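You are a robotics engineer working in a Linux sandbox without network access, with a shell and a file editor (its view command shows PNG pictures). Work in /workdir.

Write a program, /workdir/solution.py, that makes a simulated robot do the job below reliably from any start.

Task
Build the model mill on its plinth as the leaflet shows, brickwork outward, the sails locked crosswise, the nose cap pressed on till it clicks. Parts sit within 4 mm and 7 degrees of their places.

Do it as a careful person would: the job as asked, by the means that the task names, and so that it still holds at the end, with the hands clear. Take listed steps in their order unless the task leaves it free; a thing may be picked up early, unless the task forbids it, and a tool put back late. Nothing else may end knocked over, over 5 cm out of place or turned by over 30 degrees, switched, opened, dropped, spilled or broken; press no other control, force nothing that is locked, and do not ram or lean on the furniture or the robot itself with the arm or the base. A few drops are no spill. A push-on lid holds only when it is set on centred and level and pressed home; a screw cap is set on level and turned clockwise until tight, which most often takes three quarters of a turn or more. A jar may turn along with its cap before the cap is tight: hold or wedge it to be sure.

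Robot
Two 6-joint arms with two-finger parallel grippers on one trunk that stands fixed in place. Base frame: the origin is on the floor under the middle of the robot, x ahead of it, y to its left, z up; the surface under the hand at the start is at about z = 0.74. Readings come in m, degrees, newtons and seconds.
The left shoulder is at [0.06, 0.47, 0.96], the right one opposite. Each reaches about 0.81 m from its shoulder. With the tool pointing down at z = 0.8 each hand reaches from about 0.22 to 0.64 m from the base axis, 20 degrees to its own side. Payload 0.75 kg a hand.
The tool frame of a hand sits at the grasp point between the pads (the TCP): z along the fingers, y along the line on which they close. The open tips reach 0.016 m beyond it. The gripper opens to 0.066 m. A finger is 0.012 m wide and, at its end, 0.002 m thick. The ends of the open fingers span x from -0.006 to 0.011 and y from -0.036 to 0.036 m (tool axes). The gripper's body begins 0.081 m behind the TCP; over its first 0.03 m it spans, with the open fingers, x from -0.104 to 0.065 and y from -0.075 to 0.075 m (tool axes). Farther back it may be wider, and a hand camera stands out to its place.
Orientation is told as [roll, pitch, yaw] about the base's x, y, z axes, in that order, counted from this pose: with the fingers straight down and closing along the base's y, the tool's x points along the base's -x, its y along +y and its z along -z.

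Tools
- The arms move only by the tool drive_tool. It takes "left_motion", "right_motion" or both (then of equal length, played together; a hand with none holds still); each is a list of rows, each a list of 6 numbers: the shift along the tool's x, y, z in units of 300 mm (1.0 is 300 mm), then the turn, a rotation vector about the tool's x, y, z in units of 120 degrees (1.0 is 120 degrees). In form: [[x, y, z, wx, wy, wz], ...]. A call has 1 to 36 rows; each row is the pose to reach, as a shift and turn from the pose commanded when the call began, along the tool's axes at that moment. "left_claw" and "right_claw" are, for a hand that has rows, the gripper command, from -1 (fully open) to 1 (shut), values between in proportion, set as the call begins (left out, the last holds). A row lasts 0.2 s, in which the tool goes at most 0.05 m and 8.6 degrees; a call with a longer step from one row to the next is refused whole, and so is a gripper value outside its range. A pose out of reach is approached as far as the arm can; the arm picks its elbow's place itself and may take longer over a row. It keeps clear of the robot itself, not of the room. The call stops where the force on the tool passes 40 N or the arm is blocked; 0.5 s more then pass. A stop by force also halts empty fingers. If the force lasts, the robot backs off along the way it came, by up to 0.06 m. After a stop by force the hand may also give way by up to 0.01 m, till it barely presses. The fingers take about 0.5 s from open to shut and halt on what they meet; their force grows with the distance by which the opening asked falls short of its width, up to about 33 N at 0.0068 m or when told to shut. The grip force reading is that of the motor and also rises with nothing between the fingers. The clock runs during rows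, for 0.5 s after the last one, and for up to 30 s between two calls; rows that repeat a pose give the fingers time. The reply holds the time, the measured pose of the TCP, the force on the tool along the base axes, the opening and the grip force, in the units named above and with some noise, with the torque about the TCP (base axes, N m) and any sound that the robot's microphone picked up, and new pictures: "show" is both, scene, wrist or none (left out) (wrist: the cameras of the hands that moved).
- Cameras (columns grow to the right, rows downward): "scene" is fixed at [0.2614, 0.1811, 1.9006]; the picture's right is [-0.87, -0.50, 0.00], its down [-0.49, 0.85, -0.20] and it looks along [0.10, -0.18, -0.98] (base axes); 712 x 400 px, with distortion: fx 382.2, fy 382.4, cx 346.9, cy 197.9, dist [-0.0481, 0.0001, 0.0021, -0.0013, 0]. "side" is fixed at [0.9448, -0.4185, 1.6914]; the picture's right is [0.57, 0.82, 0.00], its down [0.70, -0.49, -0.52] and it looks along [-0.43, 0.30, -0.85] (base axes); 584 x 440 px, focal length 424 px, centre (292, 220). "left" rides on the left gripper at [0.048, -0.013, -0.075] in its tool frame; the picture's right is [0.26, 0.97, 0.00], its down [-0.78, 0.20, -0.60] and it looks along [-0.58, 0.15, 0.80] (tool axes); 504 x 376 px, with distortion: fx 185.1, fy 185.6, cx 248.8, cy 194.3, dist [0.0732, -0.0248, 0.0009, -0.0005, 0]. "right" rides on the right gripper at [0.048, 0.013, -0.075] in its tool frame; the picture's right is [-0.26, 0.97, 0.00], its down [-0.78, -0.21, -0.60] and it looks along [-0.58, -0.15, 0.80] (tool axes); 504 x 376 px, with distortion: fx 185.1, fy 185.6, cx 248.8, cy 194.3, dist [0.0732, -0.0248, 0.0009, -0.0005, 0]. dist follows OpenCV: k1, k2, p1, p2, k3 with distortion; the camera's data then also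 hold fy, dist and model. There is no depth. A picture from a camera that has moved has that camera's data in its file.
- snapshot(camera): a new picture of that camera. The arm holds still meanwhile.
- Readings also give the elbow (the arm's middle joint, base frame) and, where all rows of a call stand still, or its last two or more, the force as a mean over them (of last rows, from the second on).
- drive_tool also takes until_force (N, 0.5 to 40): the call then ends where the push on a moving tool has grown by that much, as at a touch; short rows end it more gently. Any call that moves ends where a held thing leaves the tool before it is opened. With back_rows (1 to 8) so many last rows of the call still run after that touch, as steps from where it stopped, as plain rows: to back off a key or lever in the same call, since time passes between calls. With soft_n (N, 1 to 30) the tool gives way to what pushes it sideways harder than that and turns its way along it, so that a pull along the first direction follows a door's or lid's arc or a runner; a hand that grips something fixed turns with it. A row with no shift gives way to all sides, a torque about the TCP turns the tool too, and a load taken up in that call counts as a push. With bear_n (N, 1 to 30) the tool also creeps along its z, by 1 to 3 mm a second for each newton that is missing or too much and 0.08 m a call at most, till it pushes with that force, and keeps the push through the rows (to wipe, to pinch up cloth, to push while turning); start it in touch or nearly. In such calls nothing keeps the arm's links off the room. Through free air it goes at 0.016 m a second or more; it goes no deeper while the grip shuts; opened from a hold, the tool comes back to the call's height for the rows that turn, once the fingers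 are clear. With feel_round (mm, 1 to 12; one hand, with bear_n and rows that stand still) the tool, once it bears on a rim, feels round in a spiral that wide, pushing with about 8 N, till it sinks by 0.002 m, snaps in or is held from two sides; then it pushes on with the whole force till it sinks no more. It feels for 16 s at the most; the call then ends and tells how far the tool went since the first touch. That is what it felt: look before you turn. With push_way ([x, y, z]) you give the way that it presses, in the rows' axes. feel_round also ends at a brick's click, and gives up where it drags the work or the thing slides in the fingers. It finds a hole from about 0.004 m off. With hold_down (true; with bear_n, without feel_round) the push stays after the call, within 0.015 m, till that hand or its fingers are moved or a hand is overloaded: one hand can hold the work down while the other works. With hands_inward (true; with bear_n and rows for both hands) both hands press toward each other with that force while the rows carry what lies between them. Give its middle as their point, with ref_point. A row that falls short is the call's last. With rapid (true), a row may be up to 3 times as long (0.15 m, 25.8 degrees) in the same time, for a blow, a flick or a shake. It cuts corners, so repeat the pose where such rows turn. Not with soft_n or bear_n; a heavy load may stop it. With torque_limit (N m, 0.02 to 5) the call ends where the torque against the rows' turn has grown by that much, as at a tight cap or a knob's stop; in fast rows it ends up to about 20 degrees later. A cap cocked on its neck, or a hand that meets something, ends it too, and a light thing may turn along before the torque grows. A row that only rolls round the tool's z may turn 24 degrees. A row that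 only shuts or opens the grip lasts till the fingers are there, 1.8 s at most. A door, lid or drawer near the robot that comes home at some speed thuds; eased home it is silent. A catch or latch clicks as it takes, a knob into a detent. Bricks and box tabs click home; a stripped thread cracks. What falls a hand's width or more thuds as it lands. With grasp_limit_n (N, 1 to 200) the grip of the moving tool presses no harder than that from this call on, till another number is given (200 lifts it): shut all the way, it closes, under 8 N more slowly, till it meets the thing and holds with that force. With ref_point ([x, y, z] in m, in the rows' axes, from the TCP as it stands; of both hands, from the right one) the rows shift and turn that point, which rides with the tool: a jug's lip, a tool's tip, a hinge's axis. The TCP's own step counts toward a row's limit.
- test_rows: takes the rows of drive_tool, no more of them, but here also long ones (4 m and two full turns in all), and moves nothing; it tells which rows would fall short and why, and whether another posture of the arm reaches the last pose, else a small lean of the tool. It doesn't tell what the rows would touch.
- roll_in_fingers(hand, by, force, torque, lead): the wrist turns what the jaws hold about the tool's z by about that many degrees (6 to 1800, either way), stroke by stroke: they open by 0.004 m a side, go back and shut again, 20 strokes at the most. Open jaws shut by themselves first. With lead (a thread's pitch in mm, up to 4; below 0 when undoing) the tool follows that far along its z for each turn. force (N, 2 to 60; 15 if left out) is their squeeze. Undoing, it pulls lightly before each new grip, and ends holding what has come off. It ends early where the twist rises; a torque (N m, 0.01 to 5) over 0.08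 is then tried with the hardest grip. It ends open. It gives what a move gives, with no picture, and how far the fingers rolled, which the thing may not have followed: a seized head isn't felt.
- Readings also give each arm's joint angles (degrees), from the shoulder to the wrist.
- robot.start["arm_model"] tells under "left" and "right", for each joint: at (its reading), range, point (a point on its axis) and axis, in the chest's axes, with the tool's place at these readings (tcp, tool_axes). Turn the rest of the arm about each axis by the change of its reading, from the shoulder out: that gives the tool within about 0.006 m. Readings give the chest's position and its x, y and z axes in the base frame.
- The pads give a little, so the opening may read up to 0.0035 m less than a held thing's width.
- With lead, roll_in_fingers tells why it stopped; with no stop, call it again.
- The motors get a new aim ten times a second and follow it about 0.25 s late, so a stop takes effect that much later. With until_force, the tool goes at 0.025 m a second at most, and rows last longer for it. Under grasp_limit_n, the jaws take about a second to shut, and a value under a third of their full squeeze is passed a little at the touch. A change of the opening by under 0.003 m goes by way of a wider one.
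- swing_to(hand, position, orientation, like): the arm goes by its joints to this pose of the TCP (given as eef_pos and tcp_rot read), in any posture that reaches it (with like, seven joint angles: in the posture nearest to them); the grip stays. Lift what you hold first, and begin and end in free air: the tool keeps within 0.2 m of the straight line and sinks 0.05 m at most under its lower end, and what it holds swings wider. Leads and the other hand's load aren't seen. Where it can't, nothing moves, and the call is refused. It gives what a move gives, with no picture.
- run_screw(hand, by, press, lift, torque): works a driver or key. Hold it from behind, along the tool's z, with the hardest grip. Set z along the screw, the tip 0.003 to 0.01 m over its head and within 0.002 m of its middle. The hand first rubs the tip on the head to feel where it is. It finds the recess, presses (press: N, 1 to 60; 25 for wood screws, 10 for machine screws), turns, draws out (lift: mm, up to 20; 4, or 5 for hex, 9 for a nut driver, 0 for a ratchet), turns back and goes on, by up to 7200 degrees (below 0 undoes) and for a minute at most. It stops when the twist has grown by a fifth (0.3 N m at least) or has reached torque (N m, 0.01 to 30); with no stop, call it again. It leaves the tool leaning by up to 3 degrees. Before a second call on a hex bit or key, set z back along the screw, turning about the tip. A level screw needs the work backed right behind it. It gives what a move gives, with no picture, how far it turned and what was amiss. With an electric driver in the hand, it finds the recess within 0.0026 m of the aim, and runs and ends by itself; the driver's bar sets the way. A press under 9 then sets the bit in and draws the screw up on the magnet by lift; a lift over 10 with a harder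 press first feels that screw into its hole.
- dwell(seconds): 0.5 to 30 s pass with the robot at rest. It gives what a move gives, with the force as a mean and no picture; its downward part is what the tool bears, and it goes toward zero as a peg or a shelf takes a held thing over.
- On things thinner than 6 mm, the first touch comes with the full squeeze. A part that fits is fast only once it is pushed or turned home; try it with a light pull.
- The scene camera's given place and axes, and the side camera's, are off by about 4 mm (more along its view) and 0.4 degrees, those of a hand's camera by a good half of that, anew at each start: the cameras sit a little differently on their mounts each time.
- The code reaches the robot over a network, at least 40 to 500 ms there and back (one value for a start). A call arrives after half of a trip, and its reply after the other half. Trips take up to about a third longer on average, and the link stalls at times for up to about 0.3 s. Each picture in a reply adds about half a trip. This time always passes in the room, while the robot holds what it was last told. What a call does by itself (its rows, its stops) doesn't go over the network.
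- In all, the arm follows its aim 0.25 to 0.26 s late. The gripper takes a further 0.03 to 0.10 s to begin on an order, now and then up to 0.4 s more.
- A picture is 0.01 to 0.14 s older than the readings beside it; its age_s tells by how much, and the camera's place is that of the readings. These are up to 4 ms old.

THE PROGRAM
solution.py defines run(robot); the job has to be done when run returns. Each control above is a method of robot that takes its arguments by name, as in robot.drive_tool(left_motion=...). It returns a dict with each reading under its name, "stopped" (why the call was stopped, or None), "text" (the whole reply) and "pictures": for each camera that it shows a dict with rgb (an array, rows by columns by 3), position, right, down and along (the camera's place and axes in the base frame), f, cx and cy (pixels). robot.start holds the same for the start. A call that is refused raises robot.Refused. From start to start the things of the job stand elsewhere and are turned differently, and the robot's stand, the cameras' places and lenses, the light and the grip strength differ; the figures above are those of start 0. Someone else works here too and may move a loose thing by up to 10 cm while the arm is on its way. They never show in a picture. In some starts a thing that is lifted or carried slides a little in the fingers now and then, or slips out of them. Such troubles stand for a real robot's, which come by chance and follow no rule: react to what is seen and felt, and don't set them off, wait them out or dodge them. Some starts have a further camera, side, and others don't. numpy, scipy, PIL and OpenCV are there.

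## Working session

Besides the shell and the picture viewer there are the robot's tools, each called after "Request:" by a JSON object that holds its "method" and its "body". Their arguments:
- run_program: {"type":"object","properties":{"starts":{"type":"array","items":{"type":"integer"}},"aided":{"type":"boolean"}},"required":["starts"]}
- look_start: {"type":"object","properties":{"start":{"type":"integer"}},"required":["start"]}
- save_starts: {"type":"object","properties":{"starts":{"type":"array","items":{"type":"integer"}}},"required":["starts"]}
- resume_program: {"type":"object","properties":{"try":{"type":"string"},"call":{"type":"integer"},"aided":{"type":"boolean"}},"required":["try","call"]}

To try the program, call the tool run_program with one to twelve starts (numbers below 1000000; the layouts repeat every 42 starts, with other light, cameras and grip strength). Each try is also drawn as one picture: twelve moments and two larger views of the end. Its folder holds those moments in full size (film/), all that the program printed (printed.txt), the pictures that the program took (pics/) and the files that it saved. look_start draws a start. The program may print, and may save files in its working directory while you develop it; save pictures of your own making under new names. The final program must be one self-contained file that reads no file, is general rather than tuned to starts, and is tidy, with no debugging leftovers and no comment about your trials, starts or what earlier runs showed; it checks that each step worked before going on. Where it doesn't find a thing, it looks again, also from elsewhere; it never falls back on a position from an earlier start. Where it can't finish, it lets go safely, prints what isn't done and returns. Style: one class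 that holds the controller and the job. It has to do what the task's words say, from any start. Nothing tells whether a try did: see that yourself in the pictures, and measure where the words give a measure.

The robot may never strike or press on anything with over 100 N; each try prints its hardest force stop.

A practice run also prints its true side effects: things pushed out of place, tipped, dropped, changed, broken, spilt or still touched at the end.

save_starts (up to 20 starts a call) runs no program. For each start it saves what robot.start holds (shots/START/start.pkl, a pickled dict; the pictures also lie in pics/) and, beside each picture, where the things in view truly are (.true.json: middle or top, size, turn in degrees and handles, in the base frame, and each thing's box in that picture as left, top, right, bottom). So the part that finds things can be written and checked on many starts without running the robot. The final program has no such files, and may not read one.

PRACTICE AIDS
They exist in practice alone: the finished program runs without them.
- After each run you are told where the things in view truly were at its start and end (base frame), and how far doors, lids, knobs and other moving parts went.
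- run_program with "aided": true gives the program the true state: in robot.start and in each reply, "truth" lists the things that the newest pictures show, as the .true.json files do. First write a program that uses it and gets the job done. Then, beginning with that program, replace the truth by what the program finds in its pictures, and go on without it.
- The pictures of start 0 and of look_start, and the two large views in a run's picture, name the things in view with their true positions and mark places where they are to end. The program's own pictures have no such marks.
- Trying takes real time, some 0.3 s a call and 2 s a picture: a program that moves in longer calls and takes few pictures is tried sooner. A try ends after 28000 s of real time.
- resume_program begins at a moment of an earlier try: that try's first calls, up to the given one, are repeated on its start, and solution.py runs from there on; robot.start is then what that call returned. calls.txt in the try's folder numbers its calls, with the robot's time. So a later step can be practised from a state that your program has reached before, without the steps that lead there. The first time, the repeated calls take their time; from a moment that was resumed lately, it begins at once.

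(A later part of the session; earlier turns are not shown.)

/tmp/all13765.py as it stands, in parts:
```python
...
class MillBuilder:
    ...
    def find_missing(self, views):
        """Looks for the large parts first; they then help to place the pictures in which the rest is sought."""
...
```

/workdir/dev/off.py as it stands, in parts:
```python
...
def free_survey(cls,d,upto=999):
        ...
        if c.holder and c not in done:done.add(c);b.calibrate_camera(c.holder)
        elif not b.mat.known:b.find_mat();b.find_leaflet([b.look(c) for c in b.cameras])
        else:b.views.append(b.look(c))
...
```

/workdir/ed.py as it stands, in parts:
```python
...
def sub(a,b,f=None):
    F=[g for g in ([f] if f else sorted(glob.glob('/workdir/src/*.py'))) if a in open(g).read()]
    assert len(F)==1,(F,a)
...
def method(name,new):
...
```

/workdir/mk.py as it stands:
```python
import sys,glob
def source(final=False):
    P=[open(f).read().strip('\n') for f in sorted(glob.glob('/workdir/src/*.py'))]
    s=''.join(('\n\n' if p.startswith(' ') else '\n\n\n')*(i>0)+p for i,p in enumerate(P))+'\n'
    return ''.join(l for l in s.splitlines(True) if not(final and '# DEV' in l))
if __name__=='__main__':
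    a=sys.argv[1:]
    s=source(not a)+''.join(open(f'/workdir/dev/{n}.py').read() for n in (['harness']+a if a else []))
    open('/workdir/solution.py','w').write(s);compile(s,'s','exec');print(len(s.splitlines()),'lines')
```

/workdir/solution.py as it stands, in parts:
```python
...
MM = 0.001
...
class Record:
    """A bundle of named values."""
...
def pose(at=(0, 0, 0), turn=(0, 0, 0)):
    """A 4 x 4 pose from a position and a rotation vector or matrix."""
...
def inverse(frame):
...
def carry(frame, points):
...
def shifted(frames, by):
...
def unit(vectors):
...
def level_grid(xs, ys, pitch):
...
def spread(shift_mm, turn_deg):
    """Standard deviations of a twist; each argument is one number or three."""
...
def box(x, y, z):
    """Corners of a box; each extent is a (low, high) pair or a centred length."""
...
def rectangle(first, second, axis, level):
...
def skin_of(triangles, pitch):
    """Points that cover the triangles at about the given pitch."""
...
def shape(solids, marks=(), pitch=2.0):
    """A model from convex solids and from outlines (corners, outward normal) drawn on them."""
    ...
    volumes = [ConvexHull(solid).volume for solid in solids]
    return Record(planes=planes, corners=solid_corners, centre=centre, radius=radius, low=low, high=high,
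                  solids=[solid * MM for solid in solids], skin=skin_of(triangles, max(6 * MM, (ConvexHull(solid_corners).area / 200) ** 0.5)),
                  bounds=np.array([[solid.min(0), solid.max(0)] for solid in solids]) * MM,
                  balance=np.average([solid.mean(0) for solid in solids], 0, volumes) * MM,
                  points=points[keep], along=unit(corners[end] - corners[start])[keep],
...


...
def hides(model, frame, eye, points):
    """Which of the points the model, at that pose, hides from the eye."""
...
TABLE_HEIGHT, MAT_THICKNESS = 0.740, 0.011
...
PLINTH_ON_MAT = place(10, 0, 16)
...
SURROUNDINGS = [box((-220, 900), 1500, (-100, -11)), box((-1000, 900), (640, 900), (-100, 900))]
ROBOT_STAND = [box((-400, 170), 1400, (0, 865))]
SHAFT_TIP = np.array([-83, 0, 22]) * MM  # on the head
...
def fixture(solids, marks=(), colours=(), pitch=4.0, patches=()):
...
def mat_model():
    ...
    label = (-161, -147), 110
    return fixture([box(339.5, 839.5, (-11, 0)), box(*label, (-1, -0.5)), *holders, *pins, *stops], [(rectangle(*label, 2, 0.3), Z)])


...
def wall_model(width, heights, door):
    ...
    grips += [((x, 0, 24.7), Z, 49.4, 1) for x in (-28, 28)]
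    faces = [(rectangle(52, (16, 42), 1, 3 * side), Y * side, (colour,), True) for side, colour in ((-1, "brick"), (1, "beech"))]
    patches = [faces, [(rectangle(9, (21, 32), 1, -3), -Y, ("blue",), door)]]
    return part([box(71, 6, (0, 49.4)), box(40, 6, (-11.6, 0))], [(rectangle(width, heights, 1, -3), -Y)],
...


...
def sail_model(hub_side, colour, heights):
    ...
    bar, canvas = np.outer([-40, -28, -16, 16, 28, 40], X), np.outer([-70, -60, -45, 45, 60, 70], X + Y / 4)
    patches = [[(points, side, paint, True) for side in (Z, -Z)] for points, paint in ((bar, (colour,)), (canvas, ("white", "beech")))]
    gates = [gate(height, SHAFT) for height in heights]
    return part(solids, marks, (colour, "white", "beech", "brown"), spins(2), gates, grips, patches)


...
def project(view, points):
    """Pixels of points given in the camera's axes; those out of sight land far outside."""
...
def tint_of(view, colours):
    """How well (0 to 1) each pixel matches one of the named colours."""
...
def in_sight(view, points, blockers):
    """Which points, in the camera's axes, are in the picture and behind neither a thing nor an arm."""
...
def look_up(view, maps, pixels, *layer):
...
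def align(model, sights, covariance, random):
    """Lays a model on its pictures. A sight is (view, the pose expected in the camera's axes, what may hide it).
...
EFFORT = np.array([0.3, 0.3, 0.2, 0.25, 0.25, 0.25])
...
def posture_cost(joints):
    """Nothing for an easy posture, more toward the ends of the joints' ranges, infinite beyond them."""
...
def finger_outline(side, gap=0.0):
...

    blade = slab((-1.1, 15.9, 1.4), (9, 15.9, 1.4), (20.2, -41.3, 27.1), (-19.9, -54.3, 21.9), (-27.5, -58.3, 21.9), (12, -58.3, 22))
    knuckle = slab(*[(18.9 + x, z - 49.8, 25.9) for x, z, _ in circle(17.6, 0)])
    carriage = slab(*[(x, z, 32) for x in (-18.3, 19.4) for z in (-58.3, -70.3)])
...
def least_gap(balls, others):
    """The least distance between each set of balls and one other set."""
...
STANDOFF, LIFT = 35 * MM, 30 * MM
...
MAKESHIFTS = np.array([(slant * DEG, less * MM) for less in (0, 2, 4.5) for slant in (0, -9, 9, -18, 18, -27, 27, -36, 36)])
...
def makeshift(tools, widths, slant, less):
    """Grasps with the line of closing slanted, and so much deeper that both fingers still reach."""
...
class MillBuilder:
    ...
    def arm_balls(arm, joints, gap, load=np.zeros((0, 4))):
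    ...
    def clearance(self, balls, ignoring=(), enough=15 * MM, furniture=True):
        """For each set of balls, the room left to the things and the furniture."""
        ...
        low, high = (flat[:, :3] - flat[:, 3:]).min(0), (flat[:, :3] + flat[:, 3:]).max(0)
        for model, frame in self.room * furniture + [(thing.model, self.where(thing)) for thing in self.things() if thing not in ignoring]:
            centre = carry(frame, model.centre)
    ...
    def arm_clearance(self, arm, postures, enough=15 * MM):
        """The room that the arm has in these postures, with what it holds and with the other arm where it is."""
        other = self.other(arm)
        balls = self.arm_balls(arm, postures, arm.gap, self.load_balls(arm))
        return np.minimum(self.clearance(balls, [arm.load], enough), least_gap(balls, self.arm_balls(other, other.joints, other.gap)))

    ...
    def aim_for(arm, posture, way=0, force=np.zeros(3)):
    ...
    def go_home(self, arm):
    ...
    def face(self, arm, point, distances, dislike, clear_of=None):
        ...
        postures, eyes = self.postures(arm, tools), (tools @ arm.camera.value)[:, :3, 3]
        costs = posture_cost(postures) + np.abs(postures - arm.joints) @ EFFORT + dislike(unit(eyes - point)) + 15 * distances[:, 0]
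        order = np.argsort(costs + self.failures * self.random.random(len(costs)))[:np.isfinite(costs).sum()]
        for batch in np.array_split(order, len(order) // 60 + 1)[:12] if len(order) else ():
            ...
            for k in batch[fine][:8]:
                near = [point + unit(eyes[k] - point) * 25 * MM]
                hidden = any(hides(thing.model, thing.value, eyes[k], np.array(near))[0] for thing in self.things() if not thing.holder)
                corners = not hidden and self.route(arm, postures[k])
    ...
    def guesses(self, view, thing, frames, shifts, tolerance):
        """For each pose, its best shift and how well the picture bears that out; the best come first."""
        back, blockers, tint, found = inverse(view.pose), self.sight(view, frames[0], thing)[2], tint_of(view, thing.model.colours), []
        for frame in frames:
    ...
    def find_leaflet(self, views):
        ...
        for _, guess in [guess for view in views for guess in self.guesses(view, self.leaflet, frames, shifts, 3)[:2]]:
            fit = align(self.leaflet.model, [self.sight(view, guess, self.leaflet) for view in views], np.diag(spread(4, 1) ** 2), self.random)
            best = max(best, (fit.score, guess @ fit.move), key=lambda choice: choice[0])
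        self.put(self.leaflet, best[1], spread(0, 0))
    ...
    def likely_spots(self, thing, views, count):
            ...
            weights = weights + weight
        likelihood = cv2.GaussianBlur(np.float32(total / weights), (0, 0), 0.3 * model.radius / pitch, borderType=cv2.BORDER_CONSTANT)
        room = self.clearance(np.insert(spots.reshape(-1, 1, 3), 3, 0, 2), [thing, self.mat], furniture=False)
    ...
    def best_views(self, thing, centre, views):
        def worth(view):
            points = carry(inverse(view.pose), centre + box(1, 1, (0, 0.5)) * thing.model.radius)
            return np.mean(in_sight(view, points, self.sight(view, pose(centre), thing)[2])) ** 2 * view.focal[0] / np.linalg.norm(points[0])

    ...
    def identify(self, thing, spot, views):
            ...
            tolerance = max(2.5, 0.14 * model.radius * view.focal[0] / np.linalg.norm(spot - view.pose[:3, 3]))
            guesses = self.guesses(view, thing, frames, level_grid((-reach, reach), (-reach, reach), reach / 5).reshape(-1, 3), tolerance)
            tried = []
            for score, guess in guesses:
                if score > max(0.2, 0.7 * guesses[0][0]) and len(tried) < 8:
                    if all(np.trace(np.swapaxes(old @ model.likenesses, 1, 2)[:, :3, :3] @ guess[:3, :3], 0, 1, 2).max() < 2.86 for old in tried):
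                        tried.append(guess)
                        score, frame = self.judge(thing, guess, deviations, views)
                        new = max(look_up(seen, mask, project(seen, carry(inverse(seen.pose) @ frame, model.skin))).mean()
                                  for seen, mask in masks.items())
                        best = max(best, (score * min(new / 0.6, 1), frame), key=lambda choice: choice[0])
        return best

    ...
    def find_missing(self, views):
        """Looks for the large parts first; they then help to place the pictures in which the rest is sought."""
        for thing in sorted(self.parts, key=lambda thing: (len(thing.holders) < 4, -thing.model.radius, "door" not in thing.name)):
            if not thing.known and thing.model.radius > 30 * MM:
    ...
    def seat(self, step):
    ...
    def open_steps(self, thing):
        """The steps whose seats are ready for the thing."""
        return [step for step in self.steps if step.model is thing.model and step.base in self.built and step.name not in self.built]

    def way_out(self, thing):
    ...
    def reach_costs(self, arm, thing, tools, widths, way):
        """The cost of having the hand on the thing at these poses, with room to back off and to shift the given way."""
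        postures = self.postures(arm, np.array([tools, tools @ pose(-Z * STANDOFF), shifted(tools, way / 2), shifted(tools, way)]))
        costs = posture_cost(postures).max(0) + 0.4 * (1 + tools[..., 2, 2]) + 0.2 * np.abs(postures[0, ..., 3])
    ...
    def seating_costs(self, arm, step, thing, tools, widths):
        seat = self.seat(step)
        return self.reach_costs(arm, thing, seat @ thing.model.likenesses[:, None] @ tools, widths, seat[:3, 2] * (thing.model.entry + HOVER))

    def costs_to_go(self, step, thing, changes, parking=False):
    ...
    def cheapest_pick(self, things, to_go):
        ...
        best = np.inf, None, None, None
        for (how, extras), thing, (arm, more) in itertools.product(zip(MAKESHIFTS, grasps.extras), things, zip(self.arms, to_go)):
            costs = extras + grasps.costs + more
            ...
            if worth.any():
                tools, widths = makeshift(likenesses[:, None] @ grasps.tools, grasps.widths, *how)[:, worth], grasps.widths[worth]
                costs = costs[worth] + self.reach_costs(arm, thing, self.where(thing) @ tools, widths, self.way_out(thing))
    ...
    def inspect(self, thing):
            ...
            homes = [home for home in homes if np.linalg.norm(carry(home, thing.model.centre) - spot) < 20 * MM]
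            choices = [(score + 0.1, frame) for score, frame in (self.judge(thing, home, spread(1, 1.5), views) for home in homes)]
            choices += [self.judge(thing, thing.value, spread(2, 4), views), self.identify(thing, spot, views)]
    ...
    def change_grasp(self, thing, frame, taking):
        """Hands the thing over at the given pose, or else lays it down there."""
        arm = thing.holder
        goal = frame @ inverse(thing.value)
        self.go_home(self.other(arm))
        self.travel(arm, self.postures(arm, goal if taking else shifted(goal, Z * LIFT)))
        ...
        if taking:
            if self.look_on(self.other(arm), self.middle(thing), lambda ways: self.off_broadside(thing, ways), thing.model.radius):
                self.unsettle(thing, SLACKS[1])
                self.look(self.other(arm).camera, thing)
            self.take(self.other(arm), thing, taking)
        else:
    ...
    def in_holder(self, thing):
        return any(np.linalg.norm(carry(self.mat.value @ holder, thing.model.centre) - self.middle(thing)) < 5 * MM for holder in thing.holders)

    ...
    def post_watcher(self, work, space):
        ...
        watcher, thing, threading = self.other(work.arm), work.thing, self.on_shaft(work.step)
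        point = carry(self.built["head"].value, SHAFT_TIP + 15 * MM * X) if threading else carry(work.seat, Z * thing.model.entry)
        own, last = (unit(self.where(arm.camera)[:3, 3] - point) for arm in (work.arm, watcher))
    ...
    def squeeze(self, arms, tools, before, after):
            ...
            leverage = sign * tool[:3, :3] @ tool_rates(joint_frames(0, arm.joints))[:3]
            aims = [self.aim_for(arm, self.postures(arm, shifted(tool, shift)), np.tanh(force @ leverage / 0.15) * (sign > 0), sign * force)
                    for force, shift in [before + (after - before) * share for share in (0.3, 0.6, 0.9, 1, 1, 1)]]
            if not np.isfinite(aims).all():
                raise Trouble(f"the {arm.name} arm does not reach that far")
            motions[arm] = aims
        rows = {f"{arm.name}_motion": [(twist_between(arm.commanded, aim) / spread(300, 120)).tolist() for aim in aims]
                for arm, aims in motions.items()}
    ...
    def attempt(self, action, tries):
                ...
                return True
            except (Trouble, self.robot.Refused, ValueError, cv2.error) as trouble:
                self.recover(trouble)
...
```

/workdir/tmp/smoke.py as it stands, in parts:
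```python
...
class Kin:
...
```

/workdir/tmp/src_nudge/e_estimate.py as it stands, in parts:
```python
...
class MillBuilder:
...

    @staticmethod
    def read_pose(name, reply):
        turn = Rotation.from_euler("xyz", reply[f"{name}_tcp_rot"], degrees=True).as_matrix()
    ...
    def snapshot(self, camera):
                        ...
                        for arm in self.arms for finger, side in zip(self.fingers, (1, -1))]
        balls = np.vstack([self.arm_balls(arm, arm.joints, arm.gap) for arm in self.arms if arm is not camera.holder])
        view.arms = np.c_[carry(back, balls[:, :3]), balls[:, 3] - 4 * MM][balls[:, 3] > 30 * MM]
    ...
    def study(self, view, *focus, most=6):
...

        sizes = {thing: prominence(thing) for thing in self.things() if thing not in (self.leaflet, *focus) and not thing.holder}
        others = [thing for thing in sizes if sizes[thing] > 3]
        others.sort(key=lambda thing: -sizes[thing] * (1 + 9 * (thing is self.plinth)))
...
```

```bash
cd /workdir; python3 - <<'E'
import re,glob
from ed import *
for f in glob.glob('src/*.py'):
    s=open(f).read();out=[]
    for l in s.split('\n'):
        if 'spread(' in l: l=re.sub(r'np\.array\(\[([^\[\]]*)\]\)',r'(\1)',l)
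        out.append(l)
    n='\n'.join(out)
    for a,b in zip(s.split('\n'),out):
        if a!=b:print(b.strip())
    open(f,'w').write(n)
sub('''    return Record(planes=planes, corners=solid_corners, centre=centre, radius=radius, low=low, high=high,
                  solids=[solid * MM for solid in solids], skin=skin_of(triangles, max(6 * MM, (ConvexHull(solid_corners).area / 200) ** 0.5)),
''','''    return Record(planes=planes, corners=solid_corners, centre=centre, radius=radius, low=low, high=high,
                  solids=[solid * MM for solid in solids],
                  skin=skin_of(triangles, max(6 * MM, (ConvexHull(solid_corners).area / 200) ** 0.5)),
''')
sub('''    return fixture([box(339.5, 839.5, (-11, 0)), box(*label, (-1, -0.5)), *holders, *pins, *stops], [(rectangle(*label, 2, 0.3), Z)])''',
'''    solids = [box(339.5, 839.5, (-11, 0)), box(*label, (-1, -0.5)), *holders, *pins, *stops]
    return fixture(solids, [(rectangle(*label, 2, 0.3), Z)])''')
sub('''Y * side, (colour,), True) for side, colour in''','''Y * side, (colour,), True)
             for side, colour in''')
sub('''for side in (Z, -Z)] for points, paint in''','''for side in (Z, -Z)]
               for points, paint in''')
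sub('''(20.2, -41.3, 27.1), (-19.9, -54.3, 21.9),''','''(20.2, -41.3, 27.1),
                 (-19.9, -54.3, 21.9),''')
sub('''        sizes = {thing: prominence(thing) for thing in self.things() if thing not in''','''        sizes = {thing: prominence(thing) for thing in self.things()
                 if thing not in''')
sub('''        for model, frame in self.room * furniture + [(thing.model, self.where(thing)) for thing in self.things() if thing not in ignoring]:''',
'''        things = [(thing.model, self.where(thing)) for thing in self.things() if thing not in ignoring]
        for model, frame in self.room * furniture + things:''')
sub('''        other = self.other(arm)
        balls = self.arm_balls(arm, postures, arm.gap, self.load_balls(arm))
        return np.minimum(self.clearance(balls, [arm.load], enough), least_gap(balls, self.arm_balls(other, other.joints, other.gap)))''',
'''        balls = self.arm_balls(arm, postures, arm.gap, self.load_balls(arm))
        return np.minimum(self.clearance(balls, [arm.load], enough), least_gap(balls, self.body(self.other(arm))))''')
sub('''    @staticmethod
    def load_balls(arm):''','''    def body(self, arm):
        """The arm's balls as it stands."""
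        return self.arm_balls(arm, arm.joints, arm.gap)

    @staticmethod
    def load_balls(arm):''')
for f in glob.glob('src/*.py'):
    s=open(f).read();open(f,'w').write(s.replace('self.arm_balls(other, other.joints, other.gap)','self.body(other)').replace('[self.arm_balls(arm, arm.joints, arm.gap) for','[self.body(arm) for'))
sub('''        costs = posture_cost(postures) + np.abs(postures - arm.joints) @ EFFORT + dislike(unit(eyes - point)) + 15 * distances[:, 0]''',
'''        costs = posture_cost(postures) + np.abs(postures - arm.joints) @ EFFORT
        costs += dislike(unit(eyes - point)) + 15 * distances[:, 0]''')
sub('''                near = [point + unit(eyes[k] - point) * 25 * MM]
                hidden = any(hides(thing.model, thing.value, eyes[k], np.array(near))[0] for''','''                near = point + unit(eyes[[k]] - point) * 25 * MM
                hidden = any(hides(thing.model, thing.value, eyes[k], near)[0] for''')
method('find_mat','''
    def refine(self, thing, guess, deviations, views):
        """Lays the model of a fixed thing on the pictures; gives its score and pose."""
        fit = align(thing.model, [self.sight(view, guess, thing) for view in views], np.diag(deviations ** 2), self.random)
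        return fit.score, guess @ fit.move

    def find_mat(self):
        """Finds the green plinth and the mat that it stands on; the mat's pose then anchors the estimate."""
        spots = level_grid((0.2, 0.85), (-0.45, 0.45), 5 * MM) + Z * (TABLE_HEIGHT + MAT_THICKNESS)
        for camera in (self.cameras + [arm.camera for arm in self.arms]) * 2:
            view = self.snapshot(camera)
            pixels = project(view, carry(inverse(view.pose), spots + PLINTH_ON_MAT[:3, 3]))
            green = cv2.blur(np.float32(look_up(view, tint_of(view, ("green",)), pixels)), (30, 30))
            guess = pose(spots.reshape(-1, 3)[green.argmax()]) @ PLINTH_ON_MAT
            score, frame = self.refine(self.plinth, guess, spread((6, 6, 1), (0.1, 0.1, 2)), [view])
            if score > DOUBTFUL:
                _, frame = self.refine(self.mat, frame @ inverse(PLINTH_ON_MAT), spread((3, 3, 1), (0.1, 0.1, 1)), [view])
                self.put(self.mat, frame, spread(0, 0))
                self.put(self.plinth, frame @ PLINTH_ON_MAT, spread((0.6, 0.6, 0.3), (0.1, 0.1, 0.4)))
                self.room = [(shape(SURROUNDINGS, pitch=500), frame), (shape(ROBOT_STAND, pitch=500), np.eye(4))]
                self.track(view, self.mat, needed=DOUBTFUL)
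                return
        raise Trouble("the plinth was not found")
''')
sub('''            fit = align(self.leaflet.model, [self.sight(view, guess, self.leaflet) for view in views], np.diag(spread(4, 1) ** 2), self.random)
            best = max(best, (fit.score, guess @ fit.move), key=lambda choice: choice[0])''','''            best = max(best, self.refine(self.leaflet, guess, spread(4, 1), views), key=lambda choice: choice[0])''')
sub('''        back, blockers, tint, found = inverse(view.pose), self.sight(view, frames[0], thing)[2], tint_of(view, thing.model.colours), []''',
'''        back, blockers = inverse(view.pose), self.sight(view, frames[0], thing)[2]
        tint, found = tint_of(view, thing.model.colours), []''')
sub('''        likelihood = cv2.GaussianBlur(np.float32(total / weights), (0, 0), 0.3 * model.radius / pitch, borderType=cv2.BORDER_CONSTANT)''',
'''        blur = 0.3 * model.radius / pitch
        likelihood = cv2.GaussianBlur(np.float32(total / weights), (0, 0), blur, borderType=cv2.BORDER_CONSTANT)''')
sub('''            return np.mean(in_sight(view, points, self.sight(view, pose(centre), thing)[2])) ** 2 * view.focal[0] / np.linalg.norm(points[0])''',
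'''            seen = in_sight(view, points, self.sight(view, pose(centre), thing)[2])
            return seen.mean() ** 2 * view.focal[0] / np.linalg.norm(points[0])''')
sub('''            guesses = self.guesses(view, thing, frames, level_grid((-reach, reach), (-reach, reach), reach / 5).reshape(-1, 3), tolerance)
            tried = []
            for score, guess in guesses:
                if score > max(0.2, 0.7 * guesses[0][0]) and len(tried) < 8:
                    if all(np.trace(np.swapaxes(old @ model.likenesses, 1, 2)[:, :3, :3] @ guess[:3, :3], 0, 1, 2).max() < 2.86 for old in tried):
                        tried.append(guess)
                        score, frame = self.judge(thing, guess, deviations, views)
                        new = max(look_up(seen, mask, project(seen, carry(inverse(seen.pose) @ frame, model.skin))).mean()
                                  for seen, mask in masks.items())
                        best = max(best, (score * min(new / 0.6, 1), frame), key=lambda choice: choice[0])
''','''            shifts = level_grid((-reach, reach), (-reach, reach), reach / 5).reshape(-1, 3)
            guesses, tried = self.guesses(view, thing, frames, shifts, tolerance), []
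            for score, guess in guesses:
                repeated = any(((old @ model.likenesses) * guess)[:, :3, :3].sum((1, 2)).max() > 2.86 for old in tried)
                if score > max(0.2, 0.7 * guesses[0][0]) and len(tried) < 8 and not repeated:
                    tried.append(guess)
                    score, frame = self.judge(thing, guess, deviations, views)
                    new = max(look_up(seen, mask, project(seen, carry(inverse(seen.pose) @ frame, model.skin))).mean()
                              for seen, mask in masks.items())
                    best = max(best, (score * min(new / 0.6, 1), frame), key=lambda choice: choice[0])
''')
sub('''        for thing in sorted(self.parts, key=lambda thing: (len(thing.holders) < 4, -thing.model.radius, "door" not in thing.name)):''',
'''        def rank(thing):
            return len(thing.holders) < 4, -thing.model.radius, "door" not in thing.name

        for thing in sorted(self.parts, key=rank):''')
sub('''        return [step for step in self.steps if step.model is thing.model and''','''        return [step for step in self.steps
                if step.model is thing.model and''')
sub('''        postures = self.postures(arm, np.array([tools, tools @ pose(-Z * STANDOFF), shifted(tools, way / 2), shifted(tools, way)]))''',
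'''        stations = tools, tools @ pose(-Z * STANDOFF), shifted(tools, way / 2), shifted(tools, way)
        postures = self.postures(arm, np.array(stations))''')
sub('''        seat = self.seat(step)
        return self.reach_costs(arm, thing, seat @ thing.model.likenesses[:, None] @ tools, widths, seat[:3, 2] * (thing.model.entry + HOVER))''',
'''        seat = self.seat(step)
        way = seat[:3, 2] * (thing.model.entry + HOVER)
        return self.reach_costs(arm, thing, seat @ thing.model.likenesses[:, None] @ tools, widths, way)''')
sub('''        for (how, extras), thing, (arm, more) in itertools.product(zip(MAKESHIFTS, grasps.extras), things, zip(self.arms, to_go)):''',
'''        choices = itertools.product(zip(MAKESHIFTS, grasps.extras), things, zip(self.arms, to_go))
        for (how, extras), thing, (arm, more) in choices:''')
sub('''                tools, widths = makeshift(likenesses[:, None] @ grasps.tools, grasps.widths, *how)[:, worth], grasps.widths[worth]''',
'''                tools = makeshift(likenesses[:, None] @ grasps.tools, grasps.widths, *how)[:, worth]
                widths = grasps.widths[worth]''')
sub('''            choices = [(score + 0.1, frame) for score, frame in (self.judge(thing, home, spread(1, 1.5), views) for home in homes)]''',
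'''            at_home = [self.judge(thing, home, spread(1, 1.5), views) for home in homes]
            choices = [(score + 0.1, frame) for score, frame in at_home]''')
sub('''        arm = thing.holder
        goal = frame @ inverse(thing.value)
        self.go_home(self.other(arm))''','''        arm, other = thing.holder, self.other(thing.holder)
        goal = frame @ inverse(thing.value)
        self.go_home(other)''')
sub('''            if self.look_on(self.other(arm), self.middle(thing), lambda ways: self.off_broadside(thing, ways), thing.model.radius):
                self.unsettle(thing, SLACKS[1])
                self.look(self.other(arm).camera, thing)
            self.take(self.other(arm), thing, taking)''','''            if self.look_on(other, self.middle(thing), lambda ways: self.off_broadside(thing, ways), thing.model.radius):
                self.unsettle(thing, SLACKS[1])
                self.look(other.camera, thing)
            self.take(other, thing, taking)''')
sub('''        return any(np.linalg.norm(carry(self.mat.value @ holder, thing.model.centre) - self.middle(thing)) < 5 * MM for holder in thing.holders)''',
'''        spots = [carry(self.mat.value @ holder, thing.model.centre) for holder in thing.holders]
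        return any(np.linalg.norm(spot - self.middle(thing)) < 5 * MM for spot in spots)''')
sub('''        point = carry(self.built["head"].value, SHAFT_TIP + 15 * MM * X) if threading else carry(work.seat, Z * thing.model.entry)''',
'''        point = carry(work.seat, Z * thing.model.entry)
        if threading:
            point = carry(self.built["head"].value, SHAFT_TIP + 15 * MM * X)''')
sub('''            aims = [self.aim_for(arm, self.postures(arm, shifted(tool, shift)), np.tanh(force @ leverage / 0.15) * (sign > 0), sign * force)
                    for force, shift in [before + (after - before) * share for share in (0.3, 0.6, 0.9, 1, 1, 1)]]
            if not np.isfinite(aims).all():
                raise Trouble(f"the {arm.name} arm does not reach that far")
            motions[arm] = aims
''','''            aims = motions[arm] = []
            for force, shift in (before + (after - before) * share for share in (0.3, 0.6, 0.9, 1, 1, 1)):
                way = np.tanh(force @ leverage / 0.15) * (sign > 0)
                aims.append(self.aim_for(arm, self.postures(arm, shifted(tool, shift)), way, sign * force))
            if not np.isfinite(aims).all():
                raise Trouble(f"the {arm.name} arm does not reach that far")
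''')
s=open('src/e_estimate.py').read()
s=re.sub(r'\n {19}(load=None|commanded=|base=self|offsets=|flex=|play=)',lambda m:'\n'+' '*21+m.group(1),s);open('src/e_estimate.py','w').write(s)
sub('self.robot.Refused, ValueError, cv2.error','self.robot.Refused, ValueError, IndexError, cv2.error')
E
python3 mk.py; awk 'length>128' solution.py; grep -n "spread(" solution.py | grep -E "\(\(|, \(" ; cat tmp/smoke.py; cat dev/off.py | head -60; ls tmp/*.py | tr '\n' ' '
```

```text
fit = align(self.plinth.model, [self.sight(view, guess, self.plinth)], np.diag(spread((6, 6, 1), (0.1, 0.1, 2)) ** 2), self.random)
fit = align(self.mat.model, [self.sight(view, guess, self.mat)], np.diag(spread((3, 3, 1), (0.1, 0.1, 1)) ** 2), self.random)
self.put(self.plinth, self.mat.value @ PLINTH_ON_MAT, spread((0.6, 0.6, 0.3), (0.1, 0.1, 0.4)))
deviations = spread(3, (5, 5, 6)) if uneven else spread((3, 3, 1.5), (2.5, 2.5, 6))
self.unsettle(thing, spread(1.2, (2 + abs(slant) / DEG / 4, 3, 2)) / SLIDING)
base=self.unknown(pose(shoulder), spread((10, 10, 6), 0.6)),
arm.camera = self.new_camera(name, lens, spread((1.4, 1.4, 2.8), 0.3), arm)
2394 lines
1000:                     base=self.unknown(pose(shoulder), spread((10, 10, 6), 0.6)),
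1005:        arm.camera = self.new_camera(name, lens, spread((1.4, 1.4, 2.8), 0.3), arm)
1470:            score, frame = self.refine(self.plinth, guess, spread((6, 6, 1), (0.1, 0.1, 2)), [view])
1472:                _, frame = self.refine(self.mat, frame @ inverse(PLINTH_ON_MAT), spread((3, 3, 1), (0.1, 0.1, 1)), [view])
1474:                self.put(self.plinth, frame @ PLINTH_ON_MAT, spread((0.6, 0.6, 0.3), (0.1, 0.1, 0.4)))
1607:        deviations = spread(3, (5, 5, 6)) if uneven else spread((3, 3, 1.5), (2.5, 2.5, 6))
1999:        self.unsettle(thing, spread(1.2, (2 + abs(slant) / DEG / 4, 3, 2)) / SLIDING)
# dev build against a kinematic robot that takes real calls: checks the call paths that fake.py skips
import sys;sys.path.insert(0,'/workdir/dev');sys.path.insert(0,'/workdir/tmp')
import off
from off import *
G=use('devcls');Dev=G['Dev'];G['save_state']=lambda *a,**k:None
class Kin:
    Refused=type('R',(Exception,),{});n=0;t=0
    def __init__(s):s.start=pickle.load(open('shots/0/start.pkl','rb'));s.r=dict(s.start);s.rows=0
    def out(s,a,T):
        q=joints_for(a.shoulder,T);q=q+DROOP*weight_torques(joint_frames(0,q));T=joint_frames(a.shoulder,q)[-1]
        s.r[a.name+'_eef_pos']=T[:3,3];s.r[a.name+'_tcp_rot']=Rotation.from_matrix(T[:3,:3]@POINTING_DOWN).as_euler('xyz',degrees=True)
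    def drive_tool(s,**k):
        import json;json.dumps(k);s.n+=1;s.r['text']=''
        for a in s.b.arms:
            R=k.get(a.name+'_motion')
            if R:
                assert np.isfinite(R).all() and len(R)<=36;s.t+=.2*len(R)+.9
                D=np.diff(R,axis=0,prepend=0);assert np.linalg.norm(D[:,:3],axis=1).max()*300<50 and np.linalg.norm(D[:,3:],axis=1).max()*120<10.5,D
                s.out(a,nudged(a.commanded,R[-1]*spread(300,120)))
                c=k.get(a.name+'_claw')
                if c is not None:s.r[a.name+'_finger_gap']=.033*(1-c) if c<1 else a.width-MM
        if 'left_motion' in k and 'right_motion' in k:
            s.rows+=1
            if s.rows>18:s.r['text']='heard: snap'
        return s.r
class F(Dev):
    limit=1e9
    def regain_aim(s,a):pass
    def snapshot(s,c):s.robot.t+=.6;return Record(pose=s.where(c),scores={})
    def study(s,v,*f,**k):v.scores={t:.9 for t in f};return v
    def study_again(s,*a):pass
    def judge(s,t,g,*a):s.j=getattr(s,'j',0)+1e-7;return .9+s.j,g
    def identify(s,*a):return 0,None
    def survey(s):pass
r=Kin();b=r.b=F(r);load_state(b,f'tmp/{sys.argv[1]}.pkl')
for st,t in zip(b.steps,b.parts):t.moves_left=3*(st.base!='plinth' and len(st.holders)<4);t.doubts=0
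for t in b.parts+[b.mat,b.plinth,b.leaflet,b.jaws]:t.base=None;t.freedom=1
for a in b.arms:a.home=np.array([-25*a.side,-27,122,0,75,0])*DEG;a.way_back=None;a.width=0;a.wear=0;a.commanded=b.aim_for(a,a.home);r.out(a,a.commanded)
b.note(r.r);b.build()
import os,sys
os.environ['OFFLINE']='1';os.environ['OMP_NUM_THREADS']='1';os.environ['OPENBLAS_NUM_THREADS']='1'
sys.path.insert(0,'/workdir');import mk
_fn=f'/tmp/all{os.getpid()}.py';_s=mk.source()+open('/workdir/dev/harness.py').read();open(_fn,'w').write(_s);exec(compile(_s,_fn,'exec'))
def use(n): exec(compile(open(f'/workdir/dev/{n}.py').read(),f'/workdir/dev/{n}.py','exec'),globals());return globals()
def free_survey(cls,d,upto=999):
    b=cls(Replay(d));R=b.robot;done=set();b.views=[]
    while R.i+1<len(R.L) and R.n<upto:
        k,kw,r=R.L[R.i+1]
        if k!='snapshot':b.note(getattr(R,k)());continue
        c=[c for c in b.cameras+[a.camera for a in b.arms] if c.name==kw['camera']][0]
        if c.holder and c not in done:done.add(c);b.calibrate_camera(c.holder)
        elif not b.mat.known:b.find_mat();b.find_leaflet([b.look(c) for c in b.cameras])
        else:b.views.append(b.look(c))
    return b
def _hook(t,e,tb):
    for f in traceback.extract_tb(tb)[-4:]:print(' ',f.name,f.lineno,f.line[:150])
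    print(t.__name__,e)
sys.excepthook=_hook
tmp/alltxt.py tmp/an.py tmp/an2.py tmp/an3.py tmp/an4.py tmp/col.py tmp/creep.py tmp/dbg1.py tmp/dbg2.py tmp/dbg3.py tmp/dbg4.py tmp/door.py tmp/e.py tmp/e1.py tmp/e2.py tmp/e3.py tmp/e4.py tmp/e5.py tmp/edit1.py tmp/edit2.py tmp/edit3.py tmp/edit4.py tmp/edit5.py tmp/edit6.py tmp/edit7.py tmp/edit8.py tmp/errs.py tmp/errs2.py tmp/f.py tmp/fake.py tmp/fan.py tmp/fan2.py tmp/fan3.py tmp/fandim.py tmp/first.py tmp/fr1.py tmp/fr2.py tmp/fr3.py tmp/gh.py tmp/h.py tmp/handpic.py tmp/innov.py tmp/j.py tmp/l.py tmp/lay.py tmp/lens.py tmp/lst.py tmp/n.py tmp/nud.py tmp/nud2.py tmp/nud3.py tmp/nud4.py tmp/nud5.py tmp/ortho.py tmp/p.py tmp/pl.py tmp/pl2.py tmp/prof_search.py tmp/q.py tmp/q1.py tmp/rel.py tmp/ro.py tmp/ro2.py tmp/ro3.py tmp/roof1.py tmp/roof2.py tmp/roof3.py tmp/roof5.py tmp/roof6.py tmp/roof7.py tmp/roof8.py tmp/rp.py tmp/s1.py tmp/s2.py tmp/s3.py tmp/s4.py tmp/sharp.py tmp/smoke.py tmp/t.py tmp/ta.py tmp/texts.py tmp/walls.py 
```

```bash
cd /workdir; cat dev/exp_full.py; head -c 700 runs/026_start126/calls.txt; cat > tmp/chk.py <<'E'
import sys;sys.path.insert(0,'/workdir/dev')
from off import *
b=free_survey(MillBuilder,'runs/027_start79',72);b.find_missing(b.views)
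print(b.mat.value[:3,3],[(t.name[:6],round(t.score,2)) for t in b.parts])
E
(timeout 500 python3 tmp/chk.py > tmp/chk.out 2>&1 &) ; timeout 500 python3 tmp/smoke.py sv31 2>&1 | grep -E "TROUBLE|mill|Not done|Error|squeeze" | cut -c1-150 | head; cat tmp/chk.out
```

```text
def run(robot):
    b=Dev(Rec(robot));guarded(b,b.build)
1 1.3 s swing_to
2 1.5 s snapshot
3 4.7 s drive_tool
4 5.5 s swing_to
5 5.6 s snapshot
6 8.5 s drive_tool
7 9.7 s drive_tool
8 9.9 s snapshot
9 10.4 s snapshot
10 10.7 s snapshot
11 11.6 s snapshot
12 11.9 s snapshot
13 15.0 s drive_tool
14 16.8 s drive_tool
15 16.9 s snapshot
16 20.9 s drive_tool
17 21.0 s snapshot
18 26.6 s drive_tool
19 26.7 s snapshot
20 30.8 s drive_tool
21 30.9 s snapshot
22 33.5 s drive_tool
23 33.7 s snapshot
24 37.7 s drive_tool
25 37.8 s snapshot
26 40.4 s drive_tool
27 40.6 s snapshot
28 43.5 s drive_tool
29 43.7 s snapshot
30 46.0 s drive_tool
31 46.2 s snapshot
32 49.0 s drive_tool
33 49.1 s snapshot
34 51.9 s drive_tool
35 52.0 s snapshot
36 54.4 s drive_tool
3[391 t1229 c33]   squeeze 2 [0. 0. 0.] [2.5 -6.0 -6.5 -1.0 -0.2 -0.4] brace [-10.4 -8.2 0.1] F [0.1 0.9 -0.4] [0.1 -0.7 -0.5]
[393 t1238 c33]   squeeze 0 [0.0 -0.9 3.5 -0.0 0.0 -0.0] brace [-0.0 0.0 -0.0] F [0.1 0.9 -0.4] [0.1 -0.7 -0.5]
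[394 t1241 c33] TROUBLE the nose cap did not click add/fit/fit/click
[406 t1279 c34]   squeeze 2 [0. 0. 0.] [2.0 -6.0 -6.5 -0.9 -0.1 -0.4] brace [-10.4 -8.2 0.1] F [0.1 0.9 -0.4] [0.1 -0.7 -0.5]
[408 t1288 c34]   squeeze 0 [-0.0 -0.9 3.5 -0.0 0.0 -0.0] brace [-0.0 0.0 -0.0] F [0.1 0.9 -0.4] [0.1 -0.7 -0.5]
[409 t1291 c34] TROUBLE the nose cap did not click add/fit/fit/click
[422 t1331 c38]   squeeze 2 [0. 0. 0.] [1.6 -6.1 -6.6 -0.9 -0.0 -0.4] brace [-10.3 -8.2 0.2] F [0.1 0.9 -0.4] [0.1 -0.7 -0.5]
[424 t1339 c38]   squeeze 0 [-0.0 -0.9 3.5 -0.0 0.0 0.0] brace [-0.0 0.0 -0.0] F [0.1 0.9 -0.4] [0.1 -0.7 -0.5]
[425 t1342 c38] TROUBLE the nose cap did not click add/fit/fit/click
[456 t1445 c45]   squeeze 2 [0. 0. 0.] [2.2 -6.5 -6.5 -1.2 -0.1 -0.4] brace [-10.4 -8.2 0.2] F [0.1 0.9 -0.4] [0.1 -0.7 -0.5]
```

```bash
cd /workdir; sleep 20; cat tmp/chk.out; python3 mk.py devcls exp_full; rm -rf tmp/src_run028; cp -r src tmp/src_run028; df -h /workdir | tail -1
```

```text
[0.52 0.   0.75] [('back w', np.float64(0.88)), ('right ', np.float64(0.82)), ('door w', np.float64(0.86)), ('left w', np.float64(0.84)), ('doorst', np.float64(0.69)), ('deck', np.float64(0.8)), ('back r', np.float64(0.76)), ('left r', np.float64(0.75)), ('right ', np.float64(0.74)), ('front ', np.float64(0.7)), ('wide s', np.float64(0.8)), ('medium', np.float64(0.65)), ('narrow', np.float64(0.76)), ('head', np.float64(0.73)), ('fantai', np.float64(0.9)), ('roof', np.float64(0.82)), ('ring', np.float64(0.82)), ('dark s', np.float64(0.82)), ('light ', np.float64(0.73)), ('nose c', np.float64(0.88))]
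2527 lines
/dev/vda        252G   18G   64G  22% /
```

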